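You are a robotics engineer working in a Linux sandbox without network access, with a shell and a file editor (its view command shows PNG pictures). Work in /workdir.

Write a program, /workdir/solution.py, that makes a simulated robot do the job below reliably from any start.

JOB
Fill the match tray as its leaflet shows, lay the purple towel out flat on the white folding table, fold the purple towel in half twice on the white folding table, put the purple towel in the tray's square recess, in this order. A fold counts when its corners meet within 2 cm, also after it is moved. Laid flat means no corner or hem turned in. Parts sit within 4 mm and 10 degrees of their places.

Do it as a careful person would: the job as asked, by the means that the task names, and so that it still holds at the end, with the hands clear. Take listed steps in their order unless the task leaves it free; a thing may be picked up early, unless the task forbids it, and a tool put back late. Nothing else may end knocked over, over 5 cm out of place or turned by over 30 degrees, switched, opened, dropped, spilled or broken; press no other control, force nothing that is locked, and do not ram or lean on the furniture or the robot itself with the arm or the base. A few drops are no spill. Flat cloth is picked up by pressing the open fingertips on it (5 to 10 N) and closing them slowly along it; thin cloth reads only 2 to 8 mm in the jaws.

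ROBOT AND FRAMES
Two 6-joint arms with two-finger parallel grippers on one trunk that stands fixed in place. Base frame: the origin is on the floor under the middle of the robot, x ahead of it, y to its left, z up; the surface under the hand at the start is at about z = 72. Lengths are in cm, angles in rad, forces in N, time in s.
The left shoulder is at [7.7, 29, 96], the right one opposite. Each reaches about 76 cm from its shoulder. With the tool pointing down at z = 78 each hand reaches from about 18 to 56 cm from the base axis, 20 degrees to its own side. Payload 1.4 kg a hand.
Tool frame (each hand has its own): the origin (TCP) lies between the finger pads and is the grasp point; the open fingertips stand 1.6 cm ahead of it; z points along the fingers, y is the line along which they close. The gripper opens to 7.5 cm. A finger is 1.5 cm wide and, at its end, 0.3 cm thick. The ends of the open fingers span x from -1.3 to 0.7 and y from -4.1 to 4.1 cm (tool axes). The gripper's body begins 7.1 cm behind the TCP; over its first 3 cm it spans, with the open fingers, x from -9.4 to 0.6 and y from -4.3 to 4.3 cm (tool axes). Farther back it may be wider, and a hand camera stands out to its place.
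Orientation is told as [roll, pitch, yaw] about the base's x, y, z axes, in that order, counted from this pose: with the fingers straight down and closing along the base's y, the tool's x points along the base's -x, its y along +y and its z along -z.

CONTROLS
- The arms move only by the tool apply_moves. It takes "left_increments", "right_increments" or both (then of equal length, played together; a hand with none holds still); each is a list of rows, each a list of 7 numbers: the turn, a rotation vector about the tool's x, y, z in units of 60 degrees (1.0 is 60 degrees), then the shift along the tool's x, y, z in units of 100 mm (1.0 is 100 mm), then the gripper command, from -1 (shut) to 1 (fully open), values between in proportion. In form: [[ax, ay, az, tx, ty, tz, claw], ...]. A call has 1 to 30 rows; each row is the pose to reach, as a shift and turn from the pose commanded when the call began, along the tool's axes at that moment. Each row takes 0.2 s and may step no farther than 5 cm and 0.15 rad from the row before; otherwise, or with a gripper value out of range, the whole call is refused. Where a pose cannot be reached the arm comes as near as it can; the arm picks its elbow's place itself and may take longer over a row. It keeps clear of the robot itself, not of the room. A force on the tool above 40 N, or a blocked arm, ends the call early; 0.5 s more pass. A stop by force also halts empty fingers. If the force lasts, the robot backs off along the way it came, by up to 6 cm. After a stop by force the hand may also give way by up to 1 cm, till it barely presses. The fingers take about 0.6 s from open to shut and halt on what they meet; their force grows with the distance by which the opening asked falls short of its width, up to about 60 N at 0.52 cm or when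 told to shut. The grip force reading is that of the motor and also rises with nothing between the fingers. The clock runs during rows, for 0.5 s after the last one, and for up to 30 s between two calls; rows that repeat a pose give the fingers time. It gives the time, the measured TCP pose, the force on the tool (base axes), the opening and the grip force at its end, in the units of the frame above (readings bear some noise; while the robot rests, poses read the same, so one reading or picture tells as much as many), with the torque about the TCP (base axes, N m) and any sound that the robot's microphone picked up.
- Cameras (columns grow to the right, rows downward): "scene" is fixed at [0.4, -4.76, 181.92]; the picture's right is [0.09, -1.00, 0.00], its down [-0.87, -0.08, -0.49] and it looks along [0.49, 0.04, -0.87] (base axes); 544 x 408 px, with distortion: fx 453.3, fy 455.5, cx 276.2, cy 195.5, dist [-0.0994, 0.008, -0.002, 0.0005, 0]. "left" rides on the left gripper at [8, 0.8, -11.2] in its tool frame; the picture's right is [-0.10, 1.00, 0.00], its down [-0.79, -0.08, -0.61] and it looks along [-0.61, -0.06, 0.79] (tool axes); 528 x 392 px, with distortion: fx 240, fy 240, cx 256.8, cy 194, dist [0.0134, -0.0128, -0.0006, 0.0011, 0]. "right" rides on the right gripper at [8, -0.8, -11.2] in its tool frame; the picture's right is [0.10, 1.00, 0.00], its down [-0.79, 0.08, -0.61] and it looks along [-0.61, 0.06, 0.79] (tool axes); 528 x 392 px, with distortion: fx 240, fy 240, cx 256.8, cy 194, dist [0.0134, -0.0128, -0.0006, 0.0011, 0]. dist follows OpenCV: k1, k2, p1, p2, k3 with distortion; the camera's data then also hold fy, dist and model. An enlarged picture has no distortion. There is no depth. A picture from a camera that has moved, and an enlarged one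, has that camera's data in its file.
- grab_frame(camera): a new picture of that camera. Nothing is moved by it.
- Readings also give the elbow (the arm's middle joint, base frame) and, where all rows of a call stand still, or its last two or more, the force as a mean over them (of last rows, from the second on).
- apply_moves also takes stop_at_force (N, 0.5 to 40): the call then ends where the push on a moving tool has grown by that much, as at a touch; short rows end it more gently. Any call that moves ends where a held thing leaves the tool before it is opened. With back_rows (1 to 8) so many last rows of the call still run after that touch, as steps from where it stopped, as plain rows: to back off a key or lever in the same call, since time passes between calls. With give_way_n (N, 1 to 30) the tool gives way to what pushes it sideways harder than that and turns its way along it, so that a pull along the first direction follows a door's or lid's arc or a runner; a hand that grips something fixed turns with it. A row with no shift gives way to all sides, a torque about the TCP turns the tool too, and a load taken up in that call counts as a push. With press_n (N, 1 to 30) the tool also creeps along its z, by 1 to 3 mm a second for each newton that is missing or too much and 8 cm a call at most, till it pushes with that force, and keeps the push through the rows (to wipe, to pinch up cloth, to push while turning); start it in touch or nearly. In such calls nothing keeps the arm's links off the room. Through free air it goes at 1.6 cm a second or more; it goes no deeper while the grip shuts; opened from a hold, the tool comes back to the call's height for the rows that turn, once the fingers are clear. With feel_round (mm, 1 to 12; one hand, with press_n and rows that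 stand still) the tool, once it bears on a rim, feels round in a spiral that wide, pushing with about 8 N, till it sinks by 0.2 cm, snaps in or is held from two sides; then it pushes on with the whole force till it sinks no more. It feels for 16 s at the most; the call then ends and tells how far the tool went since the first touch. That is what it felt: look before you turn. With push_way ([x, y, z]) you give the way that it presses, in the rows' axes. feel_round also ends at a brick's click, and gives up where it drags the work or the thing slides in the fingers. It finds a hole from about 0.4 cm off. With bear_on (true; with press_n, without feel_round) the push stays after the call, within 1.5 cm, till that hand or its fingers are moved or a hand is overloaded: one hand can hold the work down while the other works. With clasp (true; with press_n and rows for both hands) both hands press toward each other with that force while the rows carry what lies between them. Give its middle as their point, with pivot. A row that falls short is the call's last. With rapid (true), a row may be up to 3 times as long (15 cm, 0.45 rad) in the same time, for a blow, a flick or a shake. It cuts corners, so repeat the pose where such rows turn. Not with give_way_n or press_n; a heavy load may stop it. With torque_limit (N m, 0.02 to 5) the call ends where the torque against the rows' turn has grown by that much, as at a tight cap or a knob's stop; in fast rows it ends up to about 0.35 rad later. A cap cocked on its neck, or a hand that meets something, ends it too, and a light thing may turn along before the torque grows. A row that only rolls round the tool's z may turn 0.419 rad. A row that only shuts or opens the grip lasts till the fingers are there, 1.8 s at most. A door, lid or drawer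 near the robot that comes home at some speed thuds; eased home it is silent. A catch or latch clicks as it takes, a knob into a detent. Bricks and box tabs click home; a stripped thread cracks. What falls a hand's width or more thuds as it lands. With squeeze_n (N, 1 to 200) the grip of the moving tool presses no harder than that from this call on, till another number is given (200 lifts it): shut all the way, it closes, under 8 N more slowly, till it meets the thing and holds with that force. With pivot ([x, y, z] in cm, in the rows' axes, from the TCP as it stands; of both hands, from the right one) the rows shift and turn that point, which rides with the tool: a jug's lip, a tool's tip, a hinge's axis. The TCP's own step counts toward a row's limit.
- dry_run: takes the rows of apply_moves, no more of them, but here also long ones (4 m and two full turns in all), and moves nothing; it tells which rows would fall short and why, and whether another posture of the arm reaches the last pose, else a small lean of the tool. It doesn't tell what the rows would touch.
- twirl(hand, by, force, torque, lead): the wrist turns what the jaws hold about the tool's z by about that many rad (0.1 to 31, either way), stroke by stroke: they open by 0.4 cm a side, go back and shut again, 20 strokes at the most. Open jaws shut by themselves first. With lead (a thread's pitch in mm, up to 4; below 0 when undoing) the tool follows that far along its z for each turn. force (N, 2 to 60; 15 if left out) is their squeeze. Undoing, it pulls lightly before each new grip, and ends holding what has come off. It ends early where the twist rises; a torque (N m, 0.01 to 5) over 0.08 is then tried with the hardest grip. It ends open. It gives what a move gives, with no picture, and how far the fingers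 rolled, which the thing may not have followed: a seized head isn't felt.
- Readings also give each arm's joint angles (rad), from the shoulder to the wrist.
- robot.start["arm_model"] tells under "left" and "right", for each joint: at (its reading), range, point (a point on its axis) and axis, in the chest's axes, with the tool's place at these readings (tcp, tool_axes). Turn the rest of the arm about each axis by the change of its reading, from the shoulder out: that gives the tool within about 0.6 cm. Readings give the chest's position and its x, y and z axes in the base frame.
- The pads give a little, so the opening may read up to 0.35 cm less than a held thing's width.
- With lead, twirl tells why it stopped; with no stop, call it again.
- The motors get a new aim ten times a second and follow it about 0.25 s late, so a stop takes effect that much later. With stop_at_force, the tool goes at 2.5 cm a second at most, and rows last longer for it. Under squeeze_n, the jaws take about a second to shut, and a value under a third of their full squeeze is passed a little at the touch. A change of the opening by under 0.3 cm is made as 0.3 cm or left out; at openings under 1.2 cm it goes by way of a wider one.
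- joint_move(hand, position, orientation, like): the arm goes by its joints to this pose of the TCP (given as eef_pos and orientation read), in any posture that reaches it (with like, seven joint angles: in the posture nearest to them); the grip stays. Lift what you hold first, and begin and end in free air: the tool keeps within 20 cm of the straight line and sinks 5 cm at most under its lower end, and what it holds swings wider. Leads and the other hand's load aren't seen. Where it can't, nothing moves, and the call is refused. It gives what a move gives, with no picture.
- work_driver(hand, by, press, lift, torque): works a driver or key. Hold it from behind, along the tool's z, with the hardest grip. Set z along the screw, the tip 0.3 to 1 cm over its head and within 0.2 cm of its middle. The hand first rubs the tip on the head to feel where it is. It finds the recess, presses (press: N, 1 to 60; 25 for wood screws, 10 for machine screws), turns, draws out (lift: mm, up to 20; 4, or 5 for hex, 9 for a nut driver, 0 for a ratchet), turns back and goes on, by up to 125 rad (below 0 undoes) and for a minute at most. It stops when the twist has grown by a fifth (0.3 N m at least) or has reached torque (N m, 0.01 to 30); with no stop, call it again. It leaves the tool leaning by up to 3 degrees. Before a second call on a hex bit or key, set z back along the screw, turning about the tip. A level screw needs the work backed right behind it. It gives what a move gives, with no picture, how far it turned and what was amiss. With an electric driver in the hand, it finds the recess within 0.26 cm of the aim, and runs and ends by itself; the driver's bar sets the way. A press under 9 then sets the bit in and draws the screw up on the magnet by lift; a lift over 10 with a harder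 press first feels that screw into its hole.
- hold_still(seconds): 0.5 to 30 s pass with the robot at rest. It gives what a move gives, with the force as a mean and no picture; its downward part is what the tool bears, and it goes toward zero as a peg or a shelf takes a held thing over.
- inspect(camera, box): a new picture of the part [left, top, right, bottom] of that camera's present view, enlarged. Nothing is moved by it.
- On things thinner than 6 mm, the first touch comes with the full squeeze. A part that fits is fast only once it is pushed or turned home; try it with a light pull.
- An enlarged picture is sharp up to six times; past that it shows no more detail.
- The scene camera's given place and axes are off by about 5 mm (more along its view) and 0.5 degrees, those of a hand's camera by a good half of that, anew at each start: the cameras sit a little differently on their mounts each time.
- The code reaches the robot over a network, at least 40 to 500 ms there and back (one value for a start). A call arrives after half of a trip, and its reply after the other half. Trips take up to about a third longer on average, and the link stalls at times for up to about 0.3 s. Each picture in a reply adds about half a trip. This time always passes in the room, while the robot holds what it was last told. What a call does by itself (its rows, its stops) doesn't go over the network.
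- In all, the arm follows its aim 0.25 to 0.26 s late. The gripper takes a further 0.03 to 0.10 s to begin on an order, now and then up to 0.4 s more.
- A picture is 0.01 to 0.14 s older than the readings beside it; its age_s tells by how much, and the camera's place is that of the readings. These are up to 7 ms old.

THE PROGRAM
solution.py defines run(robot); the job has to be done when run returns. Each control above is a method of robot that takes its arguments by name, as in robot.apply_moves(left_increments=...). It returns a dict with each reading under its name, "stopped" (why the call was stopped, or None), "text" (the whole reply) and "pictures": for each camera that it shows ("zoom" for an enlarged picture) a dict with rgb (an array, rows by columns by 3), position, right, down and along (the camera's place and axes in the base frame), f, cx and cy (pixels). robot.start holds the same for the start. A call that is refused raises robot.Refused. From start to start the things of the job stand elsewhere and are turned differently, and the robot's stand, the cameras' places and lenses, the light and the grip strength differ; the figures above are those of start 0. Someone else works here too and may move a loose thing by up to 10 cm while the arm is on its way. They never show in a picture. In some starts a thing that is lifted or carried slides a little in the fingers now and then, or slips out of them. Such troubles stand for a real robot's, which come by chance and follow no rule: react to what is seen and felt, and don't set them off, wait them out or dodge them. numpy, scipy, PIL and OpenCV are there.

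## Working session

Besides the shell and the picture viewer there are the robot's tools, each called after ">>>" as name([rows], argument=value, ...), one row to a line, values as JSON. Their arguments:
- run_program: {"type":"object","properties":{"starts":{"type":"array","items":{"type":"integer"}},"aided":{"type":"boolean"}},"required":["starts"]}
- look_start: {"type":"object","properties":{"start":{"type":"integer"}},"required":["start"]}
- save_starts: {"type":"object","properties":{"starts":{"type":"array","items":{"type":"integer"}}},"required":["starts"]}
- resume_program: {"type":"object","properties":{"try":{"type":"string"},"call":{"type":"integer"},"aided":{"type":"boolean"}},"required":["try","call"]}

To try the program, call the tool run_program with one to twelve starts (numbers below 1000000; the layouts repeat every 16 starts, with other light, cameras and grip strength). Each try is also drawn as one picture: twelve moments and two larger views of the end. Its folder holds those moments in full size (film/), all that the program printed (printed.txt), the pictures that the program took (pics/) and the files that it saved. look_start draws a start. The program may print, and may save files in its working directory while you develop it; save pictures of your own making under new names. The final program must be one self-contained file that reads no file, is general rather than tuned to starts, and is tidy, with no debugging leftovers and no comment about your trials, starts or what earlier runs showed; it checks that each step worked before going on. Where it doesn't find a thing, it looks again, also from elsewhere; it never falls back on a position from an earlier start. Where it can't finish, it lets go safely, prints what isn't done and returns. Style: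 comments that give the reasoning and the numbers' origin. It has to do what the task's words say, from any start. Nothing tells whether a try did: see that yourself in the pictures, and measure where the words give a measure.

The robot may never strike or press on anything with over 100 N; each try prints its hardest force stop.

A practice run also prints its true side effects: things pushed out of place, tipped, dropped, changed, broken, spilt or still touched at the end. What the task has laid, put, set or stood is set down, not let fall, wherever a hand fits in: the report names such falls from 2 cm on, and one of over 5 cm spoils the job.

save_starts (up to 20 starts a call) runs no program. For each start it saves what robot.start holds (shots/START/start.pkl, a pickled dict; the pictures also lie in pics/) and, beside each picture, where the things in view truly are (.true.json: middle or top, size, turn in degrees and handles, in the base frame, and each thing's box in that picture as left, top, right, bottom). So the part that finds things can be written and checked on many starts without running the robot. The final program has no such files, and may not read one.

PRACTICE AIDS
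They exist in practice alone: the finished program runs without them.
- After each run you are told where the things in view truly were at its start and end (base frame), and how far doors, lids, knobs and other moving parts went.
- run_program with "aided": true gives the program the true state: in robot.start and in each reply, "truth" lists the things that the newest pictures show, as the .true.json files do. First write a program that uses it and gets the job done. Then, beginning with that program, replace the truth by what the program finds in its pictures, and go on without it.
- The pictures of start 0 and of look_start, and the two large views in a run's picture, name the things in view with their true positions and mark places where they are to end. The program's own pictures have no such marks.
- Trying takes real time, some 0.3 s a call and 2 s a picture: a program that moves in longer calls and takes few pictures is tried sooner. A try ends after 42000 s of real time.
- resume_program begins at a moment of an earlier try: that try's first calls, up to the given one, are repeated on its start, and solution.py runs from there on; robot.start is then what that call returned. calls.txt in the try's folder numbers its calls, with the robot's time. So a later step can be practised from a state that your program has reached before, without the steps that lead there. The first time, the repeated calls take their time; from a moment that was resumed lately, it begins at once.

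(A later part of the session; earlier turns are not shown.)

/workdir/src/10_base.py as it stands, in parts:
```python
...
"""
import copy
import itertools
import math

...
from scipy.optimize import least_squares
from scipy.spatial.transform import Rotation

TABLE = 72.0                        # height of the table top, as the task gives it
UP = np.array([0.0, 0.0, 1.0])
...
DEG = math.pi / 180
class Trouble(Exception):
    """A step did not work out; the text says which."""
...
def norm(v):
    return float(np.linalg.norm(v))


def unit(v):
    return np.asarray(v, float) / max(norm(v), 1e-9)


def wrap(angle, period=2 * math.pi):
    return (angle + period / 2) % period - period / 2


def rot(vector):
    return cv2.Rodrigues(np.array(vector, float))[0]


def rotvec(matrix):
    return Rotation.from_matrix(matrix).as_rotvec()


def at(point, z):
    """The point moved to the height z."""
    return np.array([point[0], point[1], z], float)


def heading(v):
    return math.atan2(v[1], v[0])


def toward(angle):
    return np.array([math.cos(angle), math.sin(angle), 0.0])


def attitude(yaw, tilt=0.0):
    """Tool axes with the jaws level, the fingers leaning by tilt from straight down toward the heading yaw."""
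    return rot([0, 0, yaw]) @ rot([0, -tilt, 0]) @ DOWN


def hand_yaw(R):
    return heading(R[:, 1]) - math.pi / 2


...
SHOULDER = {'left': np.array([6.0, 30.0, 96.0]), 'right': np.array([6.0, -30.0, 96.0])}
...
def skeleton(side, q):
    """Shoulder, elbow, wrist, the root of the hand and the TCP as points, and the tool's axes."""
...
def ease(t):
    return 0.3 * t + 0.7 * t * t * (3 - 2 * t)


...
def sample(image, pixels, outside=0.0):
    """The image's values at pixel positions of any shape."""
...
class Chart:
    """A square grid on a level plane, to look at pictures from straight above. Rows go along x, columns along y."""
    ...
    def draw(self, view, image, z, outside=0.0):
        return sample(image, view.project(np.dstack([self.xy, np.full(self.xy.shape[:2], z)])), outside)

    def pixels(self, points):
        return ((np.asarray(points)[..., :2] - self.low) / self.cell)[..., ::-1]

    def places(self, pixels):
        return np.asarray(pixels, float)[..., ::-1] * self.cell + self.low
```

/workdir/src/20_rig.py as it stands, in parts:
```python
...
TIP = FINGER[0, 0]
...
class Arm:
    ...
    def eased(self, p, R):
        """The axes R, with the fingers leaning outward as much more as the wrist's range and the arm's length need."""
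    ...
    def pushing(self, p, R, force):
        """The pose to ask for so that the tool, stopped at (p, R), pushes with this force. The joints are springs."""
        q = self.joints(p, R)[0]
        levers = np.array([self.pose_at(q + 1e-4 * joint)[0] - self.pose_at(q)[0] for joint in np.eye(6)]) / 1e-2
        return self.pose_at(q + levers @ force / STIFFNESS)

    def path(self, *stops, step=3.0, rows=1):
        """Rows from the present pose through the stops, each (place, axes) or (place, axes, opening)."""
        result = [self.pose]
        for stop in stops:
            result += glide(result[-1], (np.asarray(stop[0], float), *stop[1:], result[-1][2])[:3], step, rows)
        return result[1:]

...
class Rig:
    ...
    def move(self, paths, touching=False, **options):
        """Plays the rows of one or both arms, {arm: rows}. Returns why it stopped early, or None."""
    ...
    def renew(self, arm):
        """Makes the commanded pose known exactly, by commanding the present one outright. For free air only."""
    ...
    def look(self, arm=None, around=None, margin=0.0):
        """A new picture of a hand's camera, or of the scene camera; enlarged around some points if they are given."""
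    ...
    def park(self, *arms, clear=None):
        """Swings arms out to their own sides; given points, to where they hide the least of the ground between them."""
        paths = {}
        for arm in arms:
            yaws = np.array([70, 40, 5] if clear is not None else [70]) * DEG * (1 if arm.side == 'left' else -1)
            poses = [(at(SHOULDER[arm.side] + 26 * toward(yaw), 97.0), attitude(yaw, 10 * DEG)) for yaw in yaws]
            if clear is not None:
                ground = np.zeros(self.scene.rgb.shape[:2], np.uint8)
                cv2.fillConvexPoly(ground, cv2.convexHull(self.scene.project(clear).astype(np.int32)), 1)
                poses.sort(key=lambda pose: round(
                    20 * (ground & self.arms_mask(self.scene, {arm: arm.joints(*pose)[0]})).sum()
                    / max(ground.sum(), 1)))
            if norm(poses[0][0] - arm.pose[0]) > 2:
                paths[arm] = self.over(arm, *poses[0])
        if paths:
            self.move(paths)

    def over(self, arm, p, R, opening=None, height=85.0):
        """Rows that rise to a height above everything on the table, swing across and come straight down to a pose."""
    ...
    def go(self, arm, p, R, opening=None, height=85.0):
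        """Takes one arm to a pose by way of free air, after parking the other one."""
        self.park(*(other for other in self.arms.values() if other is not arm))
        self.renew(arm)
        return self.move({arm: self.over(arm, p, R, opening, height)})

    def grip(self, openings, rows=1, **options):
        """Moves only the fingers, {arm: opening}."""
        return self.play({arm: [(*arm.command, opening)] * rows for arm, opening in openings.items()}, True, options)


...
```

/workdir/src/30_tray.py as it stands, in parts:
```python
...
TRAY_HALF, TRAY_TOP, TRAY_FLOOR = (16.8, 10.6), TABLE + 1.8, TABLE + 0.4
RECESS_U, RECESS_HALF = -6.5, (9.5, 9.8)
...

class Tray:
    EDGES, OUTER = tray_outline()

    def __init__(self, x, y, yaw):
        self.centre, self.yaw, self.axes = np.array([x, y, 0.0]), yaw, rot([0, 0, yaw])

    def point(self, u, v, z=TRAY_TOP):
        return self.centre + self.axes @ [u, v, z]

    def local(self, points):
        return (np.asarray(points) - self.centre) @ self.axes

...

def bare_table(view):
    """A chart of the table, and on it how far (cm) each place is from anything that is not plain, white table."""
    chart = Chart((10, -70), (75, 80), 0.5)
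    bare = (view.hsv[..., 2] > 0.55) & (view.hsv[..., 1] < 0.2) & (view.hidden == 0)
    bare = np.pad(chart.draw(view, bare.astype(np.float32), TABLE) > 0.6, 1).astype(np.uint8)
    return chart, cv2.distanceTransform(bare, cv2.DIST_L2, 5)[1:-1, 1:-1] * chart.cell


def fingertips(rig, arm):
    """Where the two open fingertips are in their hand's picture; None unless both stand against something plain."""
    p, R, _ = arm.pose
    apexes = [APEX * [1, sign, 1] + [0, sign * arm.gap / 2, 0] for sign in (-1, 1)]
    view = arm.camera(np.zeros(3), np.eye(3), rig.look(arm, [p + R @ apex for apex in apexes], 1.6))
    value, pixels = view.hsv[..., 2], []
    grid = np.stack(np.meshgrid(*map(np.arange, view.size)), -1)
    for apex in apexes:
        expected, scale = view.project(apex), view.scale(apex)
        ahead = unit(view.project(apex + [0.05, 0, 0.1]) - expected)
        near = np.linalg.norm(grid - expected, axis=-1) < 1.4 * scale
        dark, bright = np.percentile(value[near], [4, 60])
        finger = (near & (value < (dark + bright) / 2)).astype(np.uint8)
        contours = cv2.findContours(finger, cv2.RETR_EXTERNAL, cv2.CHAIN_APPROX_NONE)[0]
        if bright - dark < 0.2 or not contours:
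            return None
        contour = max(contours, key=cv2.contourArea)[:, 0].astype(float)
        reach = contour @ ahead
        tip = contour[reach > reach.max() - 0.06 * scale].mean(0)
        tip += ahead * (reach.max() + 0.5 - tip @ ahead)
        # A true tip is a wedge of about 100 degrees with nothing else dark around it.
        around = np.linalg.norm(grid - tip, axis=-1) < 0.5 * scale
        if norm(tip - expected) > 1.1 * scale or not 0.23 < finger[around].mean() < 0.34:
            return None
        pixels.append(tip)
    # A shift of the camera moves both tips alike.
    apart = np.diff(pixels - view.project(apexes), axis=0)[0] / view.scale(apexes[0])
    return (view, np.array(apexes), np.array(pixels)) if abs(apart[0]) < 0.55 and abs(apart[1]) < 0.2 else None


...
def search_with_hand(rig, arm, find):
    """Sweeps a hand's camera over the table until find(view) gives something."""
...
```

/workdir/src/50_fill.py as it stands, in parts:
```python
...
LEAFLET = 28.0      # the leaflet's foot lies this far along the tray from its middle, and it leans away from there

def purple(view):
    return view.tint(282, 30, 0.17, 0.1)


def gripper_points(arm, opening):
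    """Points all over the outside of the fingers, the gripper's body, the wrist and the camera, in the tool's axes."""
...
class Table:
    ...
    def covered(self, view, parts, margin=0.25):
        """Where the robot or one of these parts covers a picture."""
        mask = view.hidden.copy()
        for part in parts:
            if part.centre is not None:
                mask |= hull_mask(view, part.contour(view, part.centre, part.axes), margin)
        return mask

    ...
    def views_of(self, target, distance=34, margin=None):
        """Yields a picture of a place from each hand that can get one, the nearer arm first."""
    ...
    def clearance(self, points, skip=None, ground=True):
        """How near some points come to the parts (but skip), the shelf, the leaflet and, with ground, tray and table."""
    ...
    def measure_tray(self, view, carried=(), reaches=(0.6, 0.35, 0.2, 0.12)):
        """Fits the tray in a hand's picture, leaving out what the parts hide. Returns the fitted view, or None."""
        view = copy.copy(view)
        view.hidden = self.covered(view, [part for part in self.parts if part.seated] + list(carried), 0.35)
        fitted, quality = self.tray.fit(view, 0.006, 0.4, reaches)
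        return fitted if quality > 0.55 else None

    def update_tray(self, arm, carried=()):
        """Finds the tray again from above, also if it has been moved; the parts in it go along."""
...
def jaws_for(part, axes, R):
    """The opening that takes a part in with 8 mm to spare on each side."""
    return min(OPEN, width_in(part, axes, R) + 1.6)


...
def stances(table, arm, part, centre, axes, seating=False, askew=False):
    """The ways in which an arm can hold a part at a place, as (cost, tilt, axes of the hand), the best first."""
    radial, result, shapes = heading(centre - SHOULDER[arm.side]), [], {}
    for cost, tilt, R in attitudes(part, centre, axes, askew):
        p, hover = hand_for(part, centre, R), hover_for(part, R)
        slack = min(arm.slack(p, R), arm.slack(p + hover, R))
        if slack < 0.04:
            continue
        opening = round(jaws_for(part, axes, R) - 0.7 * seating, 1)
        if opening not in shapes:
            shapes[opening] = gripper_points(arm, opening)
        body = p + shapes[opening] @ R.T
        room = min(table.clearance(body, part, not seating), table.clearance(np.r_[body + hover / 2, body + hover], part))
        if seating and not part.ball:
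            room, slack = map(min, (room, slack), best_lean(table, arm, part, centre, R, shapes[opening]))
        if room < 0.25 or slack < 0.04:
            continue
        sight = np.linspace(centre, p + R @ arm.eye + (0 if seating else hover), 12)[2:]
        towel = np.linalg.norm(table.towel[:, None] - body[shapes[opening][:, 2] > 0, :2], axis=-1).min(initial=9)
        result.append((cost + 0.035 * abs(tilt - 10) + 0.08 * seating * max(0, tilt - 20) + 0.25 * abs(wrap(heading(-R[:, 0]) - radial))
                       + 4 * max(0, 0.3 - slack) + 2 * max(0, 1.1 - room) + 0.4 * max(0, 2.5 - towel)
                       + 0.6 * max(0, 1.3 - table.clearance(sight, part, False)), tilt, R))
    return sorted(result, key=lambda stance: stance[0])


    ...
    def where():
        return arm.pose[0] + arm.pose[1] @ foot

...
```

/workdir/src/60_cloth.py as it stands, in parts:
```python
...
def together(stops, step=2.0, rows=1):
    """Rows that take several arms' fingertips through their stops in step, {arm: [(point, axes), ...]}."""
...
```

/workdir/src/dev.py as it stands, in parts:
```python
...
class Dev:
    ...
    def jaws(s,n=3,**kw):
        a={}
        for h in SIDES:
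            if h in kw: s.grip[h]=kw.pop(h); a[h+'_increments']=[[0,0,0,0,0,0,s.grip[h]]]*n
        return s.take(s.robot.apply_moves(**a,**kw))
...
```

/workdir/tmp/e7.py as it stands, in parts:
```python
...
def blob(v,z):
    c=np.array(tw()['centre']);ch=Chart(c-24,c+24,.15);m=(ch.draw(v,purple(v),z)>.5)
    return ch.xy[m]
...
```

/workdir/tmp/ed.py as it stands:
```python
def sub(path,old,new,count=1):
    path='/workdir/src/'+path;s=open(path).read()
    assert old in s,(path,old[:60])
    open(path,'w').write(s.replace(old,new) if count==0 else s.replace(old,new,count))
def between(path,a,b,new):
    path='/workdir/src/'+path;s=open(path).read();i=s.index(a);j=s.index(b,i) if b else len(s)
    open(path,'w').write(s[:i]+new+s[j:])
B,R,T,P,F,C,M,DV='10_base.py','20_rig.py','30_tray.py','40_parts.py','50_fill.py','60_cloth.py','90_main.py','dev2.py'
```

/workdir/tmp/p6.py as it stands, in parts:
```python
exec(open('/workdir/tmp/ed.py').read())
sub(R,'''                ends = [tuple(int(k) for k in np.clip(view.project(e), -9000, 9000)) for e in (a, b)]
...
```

View /workdir/tmp/a.png

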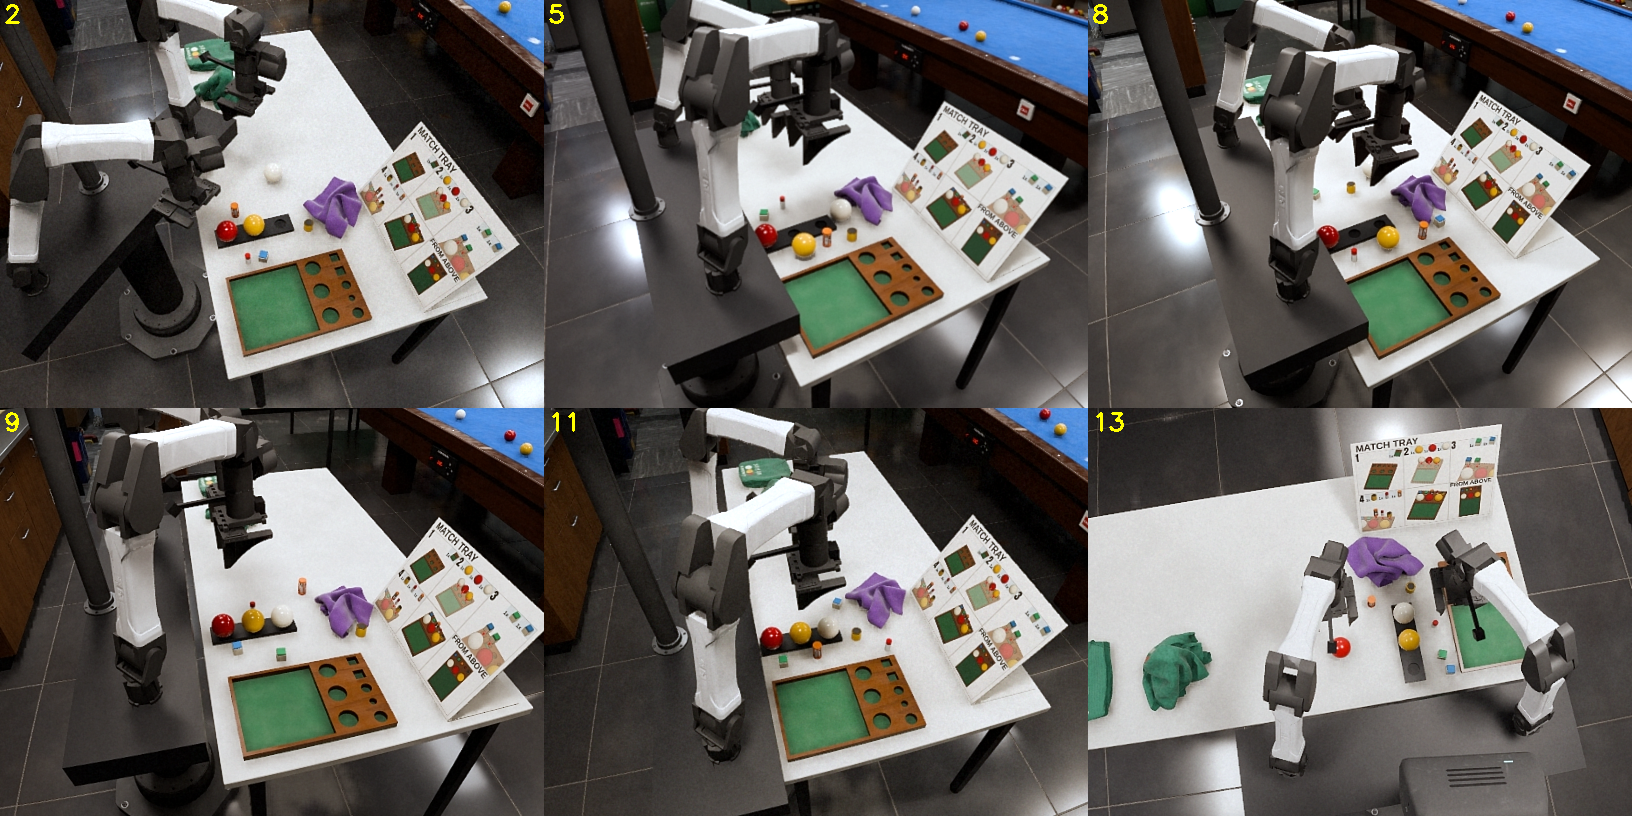

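```bash
cd /workdir && cp src/60_cloth.py tmp/old_60_cloth.py && cp src/70_towel.py tmp/old_70_towel.py && rm src/60_cloth.py src/70_towel.py && cat > src/60_outline.py <<'E'


# ---------------------------------------------------------------------------------------------- seeing the towel

TOWEL, LAYER = 25.8, 0.55   # the towel's side and thickness, measured in pictures


def cross(a, b):
    return a[..., 0] * b[..., 1] - a[..., 1] * b[..., 0]


def line_through(points):
    """The best line through points in the plane: its middle, its way from first to last, and their scatter about it."""
    middle = points.mean(0)
    _, spread, axes = np.linalg.svd(points - middle, full_matrices=False)
    return middle, axes[0] * np.sign(axes[0] @ (points[-1] - points[0])), spread[1] / math.sqrt(len(points))


def square_about(middle, half, yaw=0.0, count=2):
    """A grid of count by count points that fills a level square."""
    shares = np.linspace(-half, half, count)
    return middle + np.array([(x, y, 0) for x in shares for y in shares]) @ rot([0, 0, yaw]).T


def towel_middle(view):
    """The middle of the largest purple patch in a picture, as a list of one point or of none."""
    chart = Chart((10, -70), (85, 80), 0.5)
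    mask = (chart.draw(view, purple(view), TABLE + 1.0) > 0.5).astype(np.uint8)
    blobs = cv2.findContours(mask, cv2.RETR_EXTERNAL, cv2.CHAIN_APPROX_SIMPLE)[0]
    area, middle = max(map(hull_area, blobs), key=lambda blob: blob[0], default=(0, None))
    return [at(chart.places(middle), TABLE)] if area * chart.cell ** 2 > 25 else []


class Outline:
    """The towel's footprint around middle: points 1 mm apart, counter-clockwise, and which of them are in plain sight."""

    def __init__(self, views, middle, half, layers=1):
        chart, self.ground = Chart(middle - half, middle + half, 0.07), middle[2]
        cloth = unseen = 1.0
        # A place lies under the cloth if its foot and its top look purple in every picture that shows them.
        # That leaves out the cloth's sides, and much of what a heap hides behind itself.
        levels = self.ground + 0.05, self.ground + layers * LAYER
        for view in views:
            tint, hidden = purple(view), cv2.dilate(view.hidden, np.ones((5, 5), np.uint8)).astype(np.float32)
            blind = np.maximum(*(chart.draw(view, hidden, z, 1.0) for z in levels))
            cloth = np.minimum(cloth, np.maximum(blind, np.minimum(*(chart.draw(view, tint, z) for z in levels))))
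            unseen = np.minimum(unseen, blind)
        unseen[[0, -1]] = unseen[:, [0, -1]] = 1
        mask = ((cloth > 0.5) & (unseen < 0.5)).astype(np.uint8)
        contours = cv2.findContours(mask, cv2.RETR_EXTERNAL, cv2.CHAIN_APPROX_NONE)[0]
        contour = max(contours, key=cv2.contourArea, default=np.zeros((1, 1, 2), np.int32))
        rough = gaussian_filter1d(chart.places(contour[:, 0]), 1.0, axis=0, mode='wrap')
        way = np.r_[0, np.linalg.norm(np.diff(rough, axis=0), axis=1).cumsum()]
        self.points = np.array([np.interp(np.arange(0, way[-1] + 0.05, 0.1), way, k) for k in rough.T]).T
        self.seen = sample(cv2.dilate(unseen, np.ones((5, 5), np.uint8)), chart.pixels(self.points)) == 0
        self.area, self.middle = cv2.contourArea(contour) * chart.cell ** 2, at(self.points.mean(0), self.ground)
        tangents = np.roll(self.points, -3, 0) - np.roll(self.points, 3, 0)
        self.normals = tangents[:, ::-1] * [1, -1] / np.maximum(np.linalg.norm(tangents, axis=1, keepdims=True), 1e-6)

    def rim(self, point, outward):
        """How far beyond a point lies the edge that faces outward; None if none is seen within 2.5 cm."""
        offsets = self.points - point[:2]
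        beyond = offsets @ outward[:2]
        near = self.seen & (abs(cross(offsets, outward)) < 0.6) & (abs(beyond) < 2.5) & (self.normals @ outward[:2] > 0.7)
        return float(np.median(beyond[near])) if near.sum() > 3 else None

    def locate(self, point, sides):
        """Finds a corner or a place on a hem again near where it is expected, given which ways its edges face; or None."""
        for back in 3.0, 1.4:
            steps = []
            for side in sides:
                steps.append(self.rim(point - back * (sum(sides) - side), side))
                point = point + (steps[-1] or 0.0) * side
        return None if None in steps else point

    def oblong(self):
        """The corners of the straight-sided figure that the towel makes, counter-clockwise; None if it makes none.

        A corner that is turned in by 2 cm each way leaves the figure's corner 1.4 cm outside the cloth.
        """
        if self.area < 80:
            return None
        box = cv2.boxPoints(cv2.minAreaRect(self.points.astype(np.float32))).astype(float)
        box = box[::int(np.sign(cross(box[1] - box[0], box[2] - box[1])))]
        lines = []
        for a, b in zip(box, np.roll(box, -1, 0)):
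            share = (self.points - a) @ (b - a) / norm(b - a) ** 2
            own = self.seen & (abs(share - 0.5) < 0.42) & (cross(self.normals, unit(b - a)) > 0.7)
            if own.sum() < 3 * norm(b - a):
                return None
            lines.append(line_through(self.points[own]))
        corners = np.array([a + u * cross(b - a, v) / cross(u, v)
                            for (a, u, _), (b, v, _) in zip(lines, lines[1:] + lines[:1])])
        self.missing = np.linalg.norm(self.points[:, None] - corners, axis=-1).min(0).max()
        self.wavy = max(line[2] for line in lines)
        return np.c_[corners, np.full(4, self.ground)] if self.missing < 1.15 and self.wavy < 0.4 else None

    def tips(self):
        """Where the outline comes to a point, as {index: (likeness to one of the towel's corners, place, sides)}.

        Folds make such points too, but theirs are rounded, or are not square.
        """
        points, count, found = self.points, len(self.points), {}
        before, after = (np.roll(points, k, 0) - points for k in (9, -9))
        angle = np.arctan2(cross(after, before), (after * before).sum(1)) % (2 * math.pi)
        for i in np.flatnonzero((angle == minimum_filter1d(angle, 25, mode='wrap')) & (angle < 150 * DEG)):
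            legs = [(i + sign * np.arange(3, 17)) % count for sign in (1, -1)]
            if self.seen[np.r_[i, legs[0][:8], legs[1][:8]]].all():
                (a, u, bent_a), (b, v, bent_b) = (line_through(points[leg]) for leg in legs)
                blunt = norm(a + u * cross(b - a, v) / max(cross(u, v), 0.2) - points[i])
                askew = math.asin(np.clip(u @ v, -1, 1))
                likeness = math.exp(-(askew / (18 * DEG)) ** 2 - (blunt / 0.25) ** 2 - ((bent_a + bent_b) / 0.06) ** 2)
                found[i] = likeness, at(points[i], self.ground), [toward(heading(-u - v) + k * math.pi / 4) for k in (1, -1)]
        return found

    def hem(self, start, sense):
        """For how many points the outline runs straight from one of them, forward (sense 1) or backward (-1)."""
        run = self.points[(start + sense * np.arange(round(10 * TOWEL) + 15)) % len(self.points)] - self.points[start]
        # A hem that lies flat bows by 3 percent at most.
        return next((n - 5 for n in range(30, len(run), 5)
                     if abs(cross(run[:n], unit(run[n]))).max() > 0.3 + 0.002 * n), len(run))
E
cat > src/70_cloth.py <<'E'


# ----------------------------------------------------------------------------------------------- handling cloth

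# How far inside the rim the inner finger presses, by the number of layers. Bent up into the jaws, each layer of a
# stack falls 0.5 to 0.9 cm short of the one above, so a thick stack needs a deeper bite.
BITE = {1: 2.5, 2: 3.5, 4: 4.3}
BESIDE = 0.6        # the outer finger comes down this far outside the rim
SQUASHED = 0.38     # what one layer reads in the shut jaws
PRESS = 6.5         # N; the task asks for 5 to 10


class Mishap(Exception):
    """The cloth was not caught or has slipped, or an arm was stopped while holding it."""


def pad(R):
    """The point, in the tool's axes, where the shut fingertips meet the table."""
    return np.array([0.1 + 0.55 * np.clip(-R[2, 0] / 0.15, -1, 1), 0.0, TIP])


def tip_pose(arm, point, R):
    R = arm.eased(point - R @ pad(R), R)
    return point - R @ pad(R), R


def tip_of(arm):
    p, R, _ = arm.pose
    return p + R @ pad(R)


def has_cloth(arm):
    return arm.opening == 0 and arm.gap > 0.4 * SQUASHED


class Grasp:
    """A place to pinch: a corner or a spot on a hem, with the ways that the edges face there.

    With aside, the fingers take the first of a corner's edges that far from the corner.
    """

    def __init__(self, point, sides, layers=1, aside=0.0):
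        self.point, self.sides, self.layers, self.aside = point, sides, layers, aside
        self.inward = -unit(sides[0] if aside else sum(sides))
        self.yaw = heading(self.inward) + math.pi / 2       # of a hand that closes straight across the rim
        self.wide, self.shut = BITE[layers] + BESIDE, layers * SQUASHED

    def pose(self, R, opening, lift=0.0):
        """The tool's pose with the inner fingertip on the cloth, given the hand's axes with level jaws.

        On a stack the hand rolls, so that the outer fingertip still reaches the table and gets under the last layer.
        """
        sign = np.sign(R[:, 1] @ self.inward) or 1.0
        way, rise = sign * R[:, 1], (self.layers - 1) * 1.1 * LAYER
        rolled = rot(math.asin(rise / max(opening, rise + 1.3)) * np.cross(way, UP)) @ R
        # Jaws that are askew to a corner's diagonal still have to cross it inside the cloth.
        shift = (-self.aside * self.sides[1] if self.aside
                 else 1.7 * (len(self.sides) - 1) * (self.inward - (self.inward @ way) * way))
        inner = self.point + shift + BITE[self.layers] * way + (rise + 0.3 + lift) * UP
        return inner - rolled @ (pad(R) + [0, sign * opening / 2, 0]), rolled

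    def held(self, R):
        """The shut fingertips' place and the tool's axes."""
        p, rolled = self.pose(R, self.shut)
        return p + rolled @ pad(rolled), rolled

    def stances(self, table, arm, yaw, freedom):
        """The hand's axes with which an arm can pinch here, within freedom (degrees) of a yaw: (cost, axes), best first."""
        body, result = gripper_points(arm, self.wide), []
        upper = body[:, 2] < -1.2
        for turn, tilt in itertools.product(range(-freedom, freedom + 1, 10), (-15, -7, 2, 10, 18, 25, 31, 37, 43)):
            R = attitude(yaw + turn * DEG, tilt * DEG)
            poses = [self.pose(R, self.wide), self.pose(R, self.shut), self.pose(R, self.wide, HOVER)]
            slack = min(arm.slack(*pose) for pose in poses)
            if slack > 0.05:
                points = np.concatenate([p + body @ axes.T for p, axes in poses])
                room = min(table.clearance(points, None, False), table.clearance(points[np.tile(upper, 3)]) + 0.5)
                if room > 0.6:
                    result.append((abs(turn) / 25 + abs(tilt - 10) / 25 + 2 * max(0, 0.25 - slack) + max(0, 1.2 - room), R))
        return sorted(result, key=lambda stance: stance[0])

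    def found_by(self, rig, arm):
        """The same grasp, measured again by a hand that is over it; None if that hand doesn't see it there."""
        outline = Outline([rig.look(arm, [self.point], 6.0)], self.point, 7.0, self.layers)
        point = outline.locate(self.point, self.sides)
        return None if point is None else Grasp(point, self.sides, self.layers, self.aside)


HOVER = 6.0     # from this height a hand's camera sees 2.5 cm past the place where the fingers will come down


def apart(poses):
    """Whether two arms in these poses, {arm: (place, axes)}, keep clear of each other."""
    if len(poses) < 2:
        return True
    clouds = []
    for arm, (p, R) in poses.items():
        joints = skeleton(arm.side, arm.joints(p, R)[0])[0] + arm.shift
        clouds.append(np.r_[np.linspace(joints[1], joints[2], 6), joints[3:4], p + gripper_points(arm, 3.0) @ R.T])
    radii = np.where(np.arange(len(clouds[0])) < 7, 5.0, 0.0)     # the forearm and the wrist are 10 cm thick
    return (cdist(*clouds) - radii - radii[:, None]).min() > 2.5


def joint_stance(table, grasps, yaws, freedom):
    """The cheapest axes for one or two hands to pinch at once, as (cost, {arm: axes}); or None."""
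    options = itertools.product(*(grasp.stances(table, arm, yaws[arm], freedom) for arm, grasp in grasps.items()))
    for option in sorted(options, key=lambda option: sum(cost for cost, _ in option))[:400]:
        axes = {arm: R for arm, (_, R) in zip(grasps, option)}
        if apart({arm: grasp.pose(axes[arm], grasp.wide) for arm, grasp in grasps.items()}):
            return sum(cost for cost, _ in option), axes
    return None


def transfers(table, starts, ends, freedom, leeway, mirrored=False):
    """Ways to pinch the cloth at starts and lay it down at ends, each {arm: Grasp}: (cost, first axes, last axes).

    The hands turn as the cloth does, within leeway (degrees). In a fold, mirrored, it passes under the other finger.
    """
    result = []
    for flips in itertools.product((0, math.pi), repeat=len(starts)):
        first = joint_stance(table, starts, {arm: starts[arm].yaw + flip for arm, flip in zip(starts, flips)}, freedom)
        if first:
            askew = {arm: wrap(hand_yaw(R) - starts[arm].yaw) for arm, R in first[1].items()}
            yaws = {arm: ends[arm].yaw + (math.pi - askew[arm] if mirrored else askew[arm]) for arm in starts}
            last = joint_stance(table, ends, yaws, leeway)
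            if last:
                result.append((first[0] + 0.6 * last[0], first[1], last[1]))
    return sorted(result, key=lambda transfer: transfer[0])


def blend(R0, R1, t):
    return R0 @ rot(t * rotvec(R0.T @ R1))


def follow(rig, curve, rows, start=0.0, end=1.0):
    """Takes the fingertips that hold the cloth along curve(t) -> {arm: (point, axes)}."""
    stops = [curve(start + t * (end - start)) for t in ease(np.arange(1, rows + 1) / rows)]
    paths = {arm: [(*tip_pose(arm, *stop[arm]), 0.0) for stop in stops] for arm in stops[0]}
    if rig.move(paths, touching=True) or not all(map(has_cloth, paths)):
        raise Mishap


def in_step(stops, step):
    """Rows that take several arms to their stops, {arm: (place, axes, opening)}, in the same time."""
    count = max(len(arm.path(stop, step=step)) for arm, stop in stops.items())
    return {arm: arm.path(stop, step=step, rows=count) for arm, stop in stops.items()}


def pinch(rig, grasps, axes):
    """Hovers, looks, presses the open fingertips on the cloth and closes them slowly. Returns the grasps as found.

    The inner finger stays where it is and the outer one sweeps the rim up against it, so the towel isn't dragged.
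    """
    rig.park(*(arm for arm in rig.arms.values() if arm not in grasps))
    for arm, grasp in grasps.items():
        rig.renew(arm)
        if rig.move({arm: rig.over(arm, *grasp.pose(axes[arm], grasp.wide, HOVER), grasp.wide)}):
            raise Mishap
    grasps = {arm: grasp.found_by(rig, arm) for arm, grasp in grasps.items()}
    if None in grasps.values():
        raise Mishap

    def pressing(arm, opening, force):
        return arm.pushing(*grasps[arm].pose(axes[arm], max(opening, grasps[arm].shut)), -force * UP) + (opening,)

    for lift, step in (1.0, 1.6), (0.3, 0.4):
        rig.move(in_step({arm: (*grasp.pose(axes[arm], grasp.wide, lift), grasp.wide) for arm, grasp in grasps.items()},
                         step), touching=True)
    grasp = next(iter(grasps.values()))
    force, last = PRESS + 0.6 * (grasp.layers - 1), max(1.3, grasp.shut + 0.4)
    # The gripper takes steps of 3 mm or more only, and none under 1.2 cm but the last.
    openings = [*np.linspace(grasp.wide, last, int((grasp.wide - last) / 0.33) + 1), 0.0, 0.0, 0.0]
    if rig.move({arm: [pressing(arm, grasp.wide, share * force) for share in (0, 0.35, 0.7, 1, 1)]
                 + [pressing(arm, opening, force) for opening in openings] for arm in grasps}, True, squeeze_n=200):
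        raise Mishap
    return grasps


def release(rig, arms, opening=3.0):
    """Opens the jaws, so that the rim in them unrolls, and lifts the hands off."""
    rig.grip({arm: opening for arm in arms})
    rig.move(in_step({arm: tip_pose(arm, tip_of(arm) + HOVER * UP, arm.pose[1]) + (opening,) for arm in arms}, 1.5))
E
cat > src/80_towel.py <<'E'


# ------------------------------------------------------------------------------------------ the towel's three steps

HANG = 25.5     # fingertips this high over the table hold the towel by two corners just clear of it
SPAN = 22.9     # between the fingertips when a hem is taut between its two pinched corners
# Where a corner comes to lie when the jaws let go of it at the end of a fold: so far beyond the fingertips, and so
# far out to its side. It is the cloth in the jaws, unrolled, and was measured in pictures.
FIRST_FLOP, SECOND_FLOP = (3.1, 1.3), 4.0
# In the second fold the inner layer takes the shorter way and ends pi * LAYER = 1.7 cm past the outer one. So the
# first fold sets its upper layer this far toward the end that stays, which turns it a little.
SHEAR = 0.5
ASIDE = {2: 3.5, 4: 4.0}    # a stack is pinched this far from its loose corners, so that they can't stray


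class Figure:
    """The towel lying as an oblong, with the axes ahead and left that are nearest to the robot's own."""

    def __init__(self, corners):
        self.middle = corners.mean(0)
        edges = np.roll(corners, -1, 0) - corners
        self.ahead = max((unit(k * (edges[i] - edges[i + 2])) for i in (0, 1) for k in (1, -1)), key=lambda way: way[0])
        self.left = np.cross(UP, self.ahead)
        self.corners = {(i, j): corners[(corners @ (i * self.ahead + j * self.left)).argmax()]
                        for i in (1, -1) for j in (1, -1)}
        self.depths = [norm(self.corners[1, j] - self.corners[-1, j]) for j in (1, -1)]
        self.widths = [norm(self.corners[i, 1] - self.corners[i, -1]) for i in (1, -1)]

    @staticmethod
    def upright(middle, half, yaw):
        return Figure(square_about(middle, half, yaw)[[0, 2, 3, 1]])

    def grasp(self, i, j, layers=1):
        """The far (i = 1) or near (-1), left (j = 1) or right (-1) corner; a stack is taken by the side edge there."""
        return Grasp(self.corners[i, j], [j * self.left, i * self.ahead], layers, ASIDE.get(layers, 0.0))

    def shows(self, folds):
        """Whether its size is that of the towel after so many folds. A fold that is 2 cm off adds 1 cm to the half."""
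        whole, half = (TOWEL - 1.4, TOWEL + 2.0), (TOWEL / 2 - 1.3, TOWEL / 2 + 1.6)
        return all(low < size < high for sizes, (low, high) in
                   ((self.depths, half if folds else whole), (self.widths, half if folds == 2 else whole)) for size in sizes)


class Towel:
    """The work on the towel. folds tells how far it has got: None, 0 (laid flat), 1 or 2."""

    def __init__(self, table):
        self.table, self.rig = table, table.rig
        self.hands = dict(zip(self.rig.arms.values(), (1, -1)))     # each arm's own side
        self.middle, self.folds, self.tried = table.tray.point(10, 30, TABLE), None, []
        self.site = self.find_site()

    def find_site(self):
        """The place for the flat towel: on bare table, clear of the shelf, each corner in easy reach of its arm."""
        table, rig = self.table, self.rig
        area = table.tray.point(0, 44, TABLE)
        views = list(itertools.islice(table.views_of(area, 42), 1))
        rig.park(*self.hands, clear=square_about(area, 16))
        chart, room = bare_table(rig.look(), *views, towel_too=True)

        def cost(site):
            points = square_about(at(site, TABLE), TOWEL / 2, site[2], 9)
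            reach = max(norm(points[i, :2] - SHOULDER[side][:2]) for i, side in ((80, 'left'), (72, 'right')))
            return (3 * max(0, 2.5 - sample(room, chart.pixels(points)).min()) + 0.3 * max(0, reach - 54)
                    + 2 * max(0, reach - 61) + max(0, 26.5 - points[:, 0].min()) + 3 * abs(site[2])
                    + max(0, table.first_tray.local(points)[:, 0].max() + 5 - LEAFLET))

        x, y, yaw = min(itertools.product(range(36, 48), range(-10, 36), np.arange(-40, 41, 8) * DEG), key=cost)
        return Figure.upright(np.array([x, y, TABLE]), TOWEL / 2, yaw)

    def see(self):
        """The towel's outline, from the first camera that shows all of it well, or else from all of them together."""
        table, rig, layers = self.table, self.rig, 2 ** (self.folds or 0)
        rig.park(*self.hands, clear=square_about(self.middle, 16))
        found = towel_middle(rig.look())
        for arm in self.hands:
            found = found or search_with_hand(rig, arm, towel_middle)
        if not found:
            raise Trouble('the towel was not found')
        views = []
        for view in itertools.chain([rig.look(None, square_about(found[0], 17), 2.0)], table.views_of(found[0], 40, 20)):
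            view.hidden = table.covered(view, table.parts)
            views.append(view)
            outline = Outline([view], found[0], 28, layers)
            steep = unit(view.c - found[0])[2] > 0.85
            if outline.seen.all() and outline.area > 80 and (steep or outline.oblong() is not None):
                break
        else:
            outline = Outline(views, found[0], 28, layers)
        self.middle = outline.middle
        return outline

    # ---- laying it flat

    def holds_for(self, outline):
        """Pairs of grasps by which the towel may open out, and last single ones, the most promising first.

        Best are two corners with a straight hem between them, then a corner and the other end of what shows of its
        hem. Either leaves the two trailing corners free for the next round. What was held last time comes later.
        """
        tips = outline.tips()
        grasps = {i: Grasp(place, sides) for i, (_, place, sides) in tips.items()}
        count, options = len(outline.points), []
        for i, (likeness, *_) in tips.items():
            options.append((0.05 * likeness, [grasps[i]]))
            for j in tips:
                length = norm(grasps[i].point - grasps[j].point)
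                if i < j and 12 < length < TOWEL + 1.5:
                    options.append((0.6 * (likeness + 0.1) * (tips[j][0] + 0.1), [grasps[i], grasps[j]]))
            for sense in 1, -1:
                run = outline.hem(i, sense)
                end = min(tips, key=lambda j: abs(sense * (j - i) % count - run))
                if run > 220 and abs(sense * (end - i) % count - run) < 25:
                    options.append((1.5 * math.sqrt((likeness + 0.05) * (tips[end][0] + 0.05)), [grasps[i], grasps[end]]))
                if run > 100:
                    spot = (i + sense * (run - 20)) % count
                    hem = Grasp(at(outline.points[spot], TABLE), [at(outline.normals[spot], 0)])
                    options.append((likeness * run / 350, [grasps[i], hem]))

        def promise(option):
            return option[0] * 0.6 ** sum(norm(grasp.point - old) < 4 for grasp in option[1] for old in self.tried)

        return [option[1] for option in sorted(options, key=promise, reverse=True)]

    def plan_spread(self, hold):
        """How the hands can take the towel by these grasps and lay it on the site, never turning it over; or None.

        Returns (cost, grasps, their first axes, the grasps at the end, their last axes, the way of the laying).
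        """
        site, options = self.site, []
        for arms in itertools.permutations(self.hands, len(hold)):
            starts = {arm: hold[arms.index(arm)] for arm in self.hands if arm in arms}
            left, right = (list(starts.values())[i].point for i in (0, -1))
            # Cloth on the robot's side of the hands is laid down outward, the hands ending at the far edge.
            i = -1 if cross(left - right, self.middle - right) < 0 else 1
            ends = {arm: site.grasp(i, self.hands[arm]) for arm in starts}
            for arm, grasp in starts.items():
                if len(grasp.sides) == 1:
                    corner = site.corners[i, -self.hands[arm]]
                    ends[arm] = Grasp(corner + norm(left - right) * self.hands[arm] * site.left, [i * site.ahead])
            for cost, first, last in transfers(self.table, starts, ends, 30, 60):
                curve = self.raising({arm: starts[arm].held(R) for arm, R in first.items()},
                                     {arm: ends[arm].held(R) for arm, R in last.items()}, i * site.ahead)
                stops = [{arm: tip_pose(arm, *stop) for arm, stop in curve(t).items()} for t in np.linspace(0.15, 1, 7)]
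                if all(apart(poses) and all(arm.slack(*pose) > -0.02 for arm, pose in poses.items()) for poses in stops):
                    options.append((cost, starts, first, ends, last, i * site.ahead))
                    break
        return min(options, key=lambda option: option[0], default=None)

    @staticmethod
    def raising(starts, ends, way):
        """The curve from the pinches up to where the towel hangs, ready to be laid down along way to the ends."""
        (middle, across), (goal, onward) = (
            (np.mean(points, 0), (points[0] - points[-1]) * [1, 1, 0])
            for points in ([point for point, _ in stops.values()] for stops in (starts, ends)))
        # The laying is 31 cm long, so that it drags the towel's trailing edge straight; the shelf may cut it short.
        goal = goal - min(31.0, (goal[0] - 20.5) / max(way[0], 0.1)) * way
        turn = wrap(heading(onward) - heading(across))

        def curve(t):
            centre = at(middle + t * t * (goal - middle), middle[2] + (TABLE + HANG - middle[2]) * t * (2 - t))
            return {arm: (centre + sign * (0.5 - 0.02 * t) * rot([0, 0, t * t * turn]) @ across,
                          blend(starts[arm][1], ends[arm][1], t)) for arm, sign in zip(starts, (1, -1))}

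        return curve

    def spread(self, outline):
        """One round of laying flat: pinch, lift, pull taut, and lay the towel down, dragging it after the hands."""
        rig = self.rig
        plan = next(filter(None, map(self.plan_spread, self.holds_for(outline))), None)
        if plan is None:
            raise Trouble('no place on the towel could be reached')
        _, starts, first, ends, last, way = plan
        self.tried += [grasp.point for grasp in starts.values()]
        pinch(rig, starts, first)
        ends = {arm: ends[arm].held(R) for arm, R in last.items()}
        curve = self.raising({arm: (tip_of(arm), arm.pose[1]) for arm in starts}, ends, way)
        follow(rig, curve, 4, 0.0, 0.08)
        self.tried = []
        follow(rig, curve, 18, 0.08)
        top, goal = (np.mean([point for point, _ in stops.values()], 0) for stops in (curve(1.0), ends))

        def hands(centre, span):
            return {arm: (centre + self.hands[arm] * span / 2 * self.site.left, R) for arm, (_, R) in ends.items()}

        span = asked = math.dist(*(tip_of(list(ends)[i]) for i in (0, -1)))
        # The arms are springs: once the cloth is taut they lag, and 8 mm of that is a pull of 2 to 4 N.
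        while len(ends) == 2 and asked - span < 0.8 and asked < TOWEL + 2:
            asked += 1.3
            follow(rig, lambda t: hands(top, span + t * (asked - span)), 3)
            span = math.dist(*map(tip_of, ends))
        # The trailing edge first brushes the table, which flips a curled corner back before it can be caught under.
        follow(rig, lambda t: hands(at(top + min(1.0, t / 0.9) * (goal - top),
                                       TABLE + np.interp(t, (0, 0.3, 0.86, 1), (HANG, HANG - 5, 1.3, 0.6))), span), 26)
        self.tried, self.middle = [tip_of(arm) for arm in ends], self.site.middle
        release(rig, ends)

    # ---- folding it

    def fold(self, figure):
        """Folds the far half onto the near one with both hands, or then the left half onto the right one with one hand.

        Returns False if the arms can't do that where the towel lies.
        """
        rig, ahead, left = self.rig, figure.ahead, figure.left
        if self.folds == 0:
            starts, targets = ({arm: figure.grasp(i, j) for arm, j in self.hands.items()} for i in (1, -1))
            aims = {arm: (FIRST_FLOP[0] + (1 - j) * SHEAR) * ahead - (j * FIRST_FLOP[1] + SHEAR) * left + 1.0 * UP
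                    for arm, j in self.hands.items()}
        else:
            arm = rig.arms['left']
            starts, targets = {arm: figure.grasp(-1, 1, 2)}, {arm: figure.grasp(-1, -1, 2)}
            aims = {arm: ASIDE[2] * ahead + SECOND_FLOP * left + 1.8 * UP}
        ends = {arm: copy.copy(target) for arm, target in targets.items()}
        for arm, end in ends.items():
            end.point = end.point + 1.3 * (self.folds == 0) * ahead + end.layers * LAYER * UP
        ways = transfers(self.table, starts, ends, 20, 60 if self.folds == 0 else 20, mirrored=True)
        if not ways:
            return False
        _, first, last = ways[0]
        found = pinch(rig, starts, first)
        for arm, target in targets.items():
            target.point = target.point + found[arm].point - starts[arm].point
        held = {arm: (tip_of(arm), arm.pose[1], ends[arm].held(last[arm])[1]) for arm in starts}

        def arc(t):
            """Half an ellipse, a little lower than a circle about the crease so that the lower half isn't pulled."""
            share, stops = (1 - math.cos(math.pi * t)) / 2, {}
            for arm, (start, R0, R1) in held.items():
                way = targets[arm].point + aims[arm] - start
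                stops[arm] = start + share * way + 0.425 * norm(way) * math.sin(math.pi * t) * UP, blend(R0, R1, share)
            return stops

        follow(rig, arc, 4, 0.0, 0.1)
        follow(rig, arc, 16, 0.1, 0.8)
        targets.update({arm: target.found_by(rig, arm) or target for arm, target in targets.items()})
        follow(rig, arc, 8, 0.8)
        release(rig, held)
        self.folds += 1
        return True

    # ---- putting it in the tray

    def stow(self, figure):
        """Clamps all four layers beside their loose corners, and lays the packet in the recess, dragging it straight."""
        table, rig, arm = self.table, self.rig, self.rig.arms['right']
        for view in itertools.islice(table.views_of(table.tray.point(0, 0), 34), 1):
            table.update_tray(rig.arms['right'] if norm(view.c - arm.pose[0]) < 16 else rig.arms['left'])
        tray, start, options = table.tray, figure.grasp(-1, -1, 4), []
        for quarter in 0, 1, -1:
            turn = rot([0, 0, wrap(tray.yaw - heading(figure.ahead), math.pi / 2) + quarter * math.pi / 2])
            end = Grasp(tray.point(RECESS_U, 0, TRAY_FLOOR) + turn @ (start.point - figure.middle),
                        [turn @ side for side in start.sides], 4, start.aside)
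            if end.inward @ tray.axes[:, 0] < 0.5:      # else its trailing end would sweep the balls
                options += [(cost + 0.5 * abs(quarter), first[arm], last[arm], end)
                            for cost, first, last in transfers(table, {arm: start}, {arm: end}, 10, 10)]
        if not options:
            raise Trouble('the recess is out of reach')
        _, first, last, end = min(options, key=lambda option: option[0])
        pinch(rig, {arm: start}, {arm: first})
        origin, R0 = tip_of(arm), arm.pose[1]
        goal, R1 = end.held(last)
        # The packet hangs 10 cm below the fingertips, and has to pass over the balls.
        top = at(goal + 12 * end.inward, TABLE + 19)

        def crossing(t):
            return {arm: (at(origin + t * t * (top - origin), origin[2] + (top[2] - origin[2]) * min(1.0, 2 * t)),
                          blend(R0, R1, t * t))}

        follow(rig, crossing, 5, 0.0, 0.1)
        follow(rig, crossing, 22, 0.1)
        follow(rig, lambda t: {arm: (at(goal + np.interp(t, (0, 0.25, 0.9), (12, 12, 0)) * end.inward,
                                        np.interp(t, (0, 0.25, 0.85, 1), (top[2], goal[2] + 9.5, goal[2] + 0.8, goal[2]))),
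                                     R1)}, 24)
        # The pinch in reverse: the upper finger holds the stack while the lower one slides out from under it.
        rig.move({arm: [(*end.pose(last, opening, 0.1), opening) for opening in np.arange(end.shut + 0.5, end.wide + 0.6, 0.4)]},
                 touching=True)
        rig.move({arm: arm.path(end.pose(last, end.wide + 0.5, HOVER), step=1.5)})
        self.middle = tray.point(RECESS_U, 0, TRAY_FLOOR)

    def stowed(self):
        """Whether a hand's picture shows the packet inside the recess, no larger than it should be."""
        for view in self.table.views_of(self.middle, 30, 13):
            outline = Outline([self.table.measure_tray(view) or view], self.middle, 16, 4)
            if outline.area > 100 and outline.seen.mean() > 0.9:
                inside = self.table.tray.local(np.c_[outline.points, np.zeros(len(outline.points))])[:, :2] - (RECESS_U, 0)
                sizes = cv2.minAreaRect(outline.points.astype(np.float32))[1]
                return (abs(inside) < np.add(RECESS_HALF, 0.3)).all() and max(sizes) < TOWEL / 2 + 3
        return False

    def put_down(self):
        """After a mishap: empty hands lift off, and what is still held is lowered onto the site and let go."""
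        rig = self.rig
        holding = [arm for arm in self.hands if has_cloth(arm)]
        high = [arm for arm in holding if tip_of(arm)[2] > TABLE + 6]
        for arm in self.hands:
            if arm not in high and tip_of(arm)[2] < TABLE + 6:
                release(rig, [arm], max(3.0, arm.gap + 2))
        if high:
            rig.park(*(arm for arm in self.hands if arm not in high))
            step = self.site.middle - np.mean([tip_of(arm) for arm in high], 0)
            for share, z in (0.5, tip_of(high[0])[2]), (1.0, TABLE + 2.5):
                rig.move(in_step({arm: tip_pose(arm, at(tip_of(arm) + step / 2, z), arm.pose[1]) + (0.0,) for arm in high}, 2.0))
            release(rig, high, max(3.0, high[0].gap + 2))

    def work(self):
        """Looks, and does the next step that the towel's shape allows. A shape that is wrong is laid flat anew."""
        for _ in range(16):
            outline = self.see()
            corners = outline.oblong()
            figure = None if corners is None else Figure(corners)
            self.folds = next((folds for folds in (self.folds or 0, 0) if figure and figure.shows(folds)), None)
            try:
                if self.folds == 2:
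                    self.stow(figure)
                    if self.stowed():
                        return
                elif self.folds is None or not self.fold(figure):
                    self.folds = None
                    self.spread(outline)
            except Mishap:
                self.put_down()
        raise Trouble('the towel would not ' + ('lie flat' if self.folds is None else 'stay folded'))
E
python3 - <<'E'
exec(open('/workdir/tmp/ed.py').read())
sub(B,"import copy\nimport itertools","import copy\nimport functools\nimport itertools")
sub(B,"from scipy.spatial.transform","from scipy.spatial.distance import cdist\nfrom scipy.spatial.transform")
sub(R,"[70, 40, 5] if clear","[70, 40, 5, 120] if clear")
between(T,"def bare_table(view):","def fingertips",'''def bare_table(*views, towel_too=False):
    """A chart of the table, and on it how far (cm) each place is from anything that is not plain, white table.

    With towel_too, the towel and its shadow count as table.
    """
    chart, bare = Chart((10, -70), (75, 80), 0.5), False
    for view in views:
        white = (view.hsv[..., 2] > 0.55) & (view.hsv[..., 1] < 0.2) & (view.hidden == 0)
        bare |= chart.draw(view, white.astype(np.float32), TABLE) > 0.6
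        if towel_too:
            bare |= cv2.dilate(chart.draw(view, purple(view), TABLE), np.ones((7, 7), np.uint8)) > 0.5
    return chart, cv2.distanceTransform(np.pad(bare, 1).astype(np.uint8), cv2.DIST_L2, 5)[1:-1, 1:-1] * chart.cell


''')
sub(F,'''def purple(view):
    return view.tint(282, 30, 0.17, 0.1)


def gripper_points''','''@functools.cache
def gripper_points''')
sub(T,'''class Tray:''','''def purple(view):
    return view.tint(282, 30, 0.17, 0.1)


class Tray:''')
sub(F,"radial, result, shapes = heading(centre - SHOULDER[arm.side]), [], {}","radial, result = heading(centre - SHOULDER[arm.side]), []")
sub(F,'''        opening = round(jaws_for(part, axes, R) - 0.7 * seating, 1)
        if opening not in shapes:
            shapes[opening] = gripper_points(arm, opening)
        body = p + shapes[opening] @ R.T
''','''        shape = gripper_points(arm, round(jaws_for(part, axes, R) - 0.7 * seating, 1))
        body = p + shape @ R.T
''')
sub(F,"shapes[opening]","shape",0)
E
python3 --version; grep -n "shapes" src/50_fill.py
```

```text
Python 3.13.15
```

```bash
cd /workdir && wc -l src/*.py && grep -n "functools\|cdist\|def purple\|towel_too\|120\]" src/[1-5]0_*.py && tail -5 src/80_towel.py && python3 -c "
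exec(open('/workdir/tmp/lib.py').read()); print('loads', Towel, Grasp)"
```

```text
   226 src/10_base.py
   310 src/20_rig.py
   360 src/30_tray.py
   192 src/40_parts.py
   477 src/50_fill.py
   121 src/60_outline.py
   182 src/70_cloth.py
   323 src/80_towel.py
   111 src/base.py
    46 src/dev.py
    86 src/dev2.py
  2434 total
src/10_base.py:8:import functools
src/10_base.py:16:from scipy.spatial.distance import cdist
src/20_rig.py:262:            yaws = np.array([70, 40, 5, 120] if clear is not None else [70]) * DEG * (1 if arm.side == 'left' else -1)
src/30_tray.py:103:def purple(view):
src/30_tray.py:189:def bare_table(*views, towel_too=False):
src/30_tray.py:192:    With towel_too, the towel and its shadow count as table.
src/30_tray.py:198:        if towel_too:
src/50_fill.py:10:@functools.cache
                    self.folds = None
                    self.spread(outline)
            except Mishap:
                self.put_down()
        raise Trouble('the towel would not ' + ('lie flat' if self.folds is None else 'stay folded'))
loads <class '__main__.Towel'> <class '__main__.Grasp'>
```

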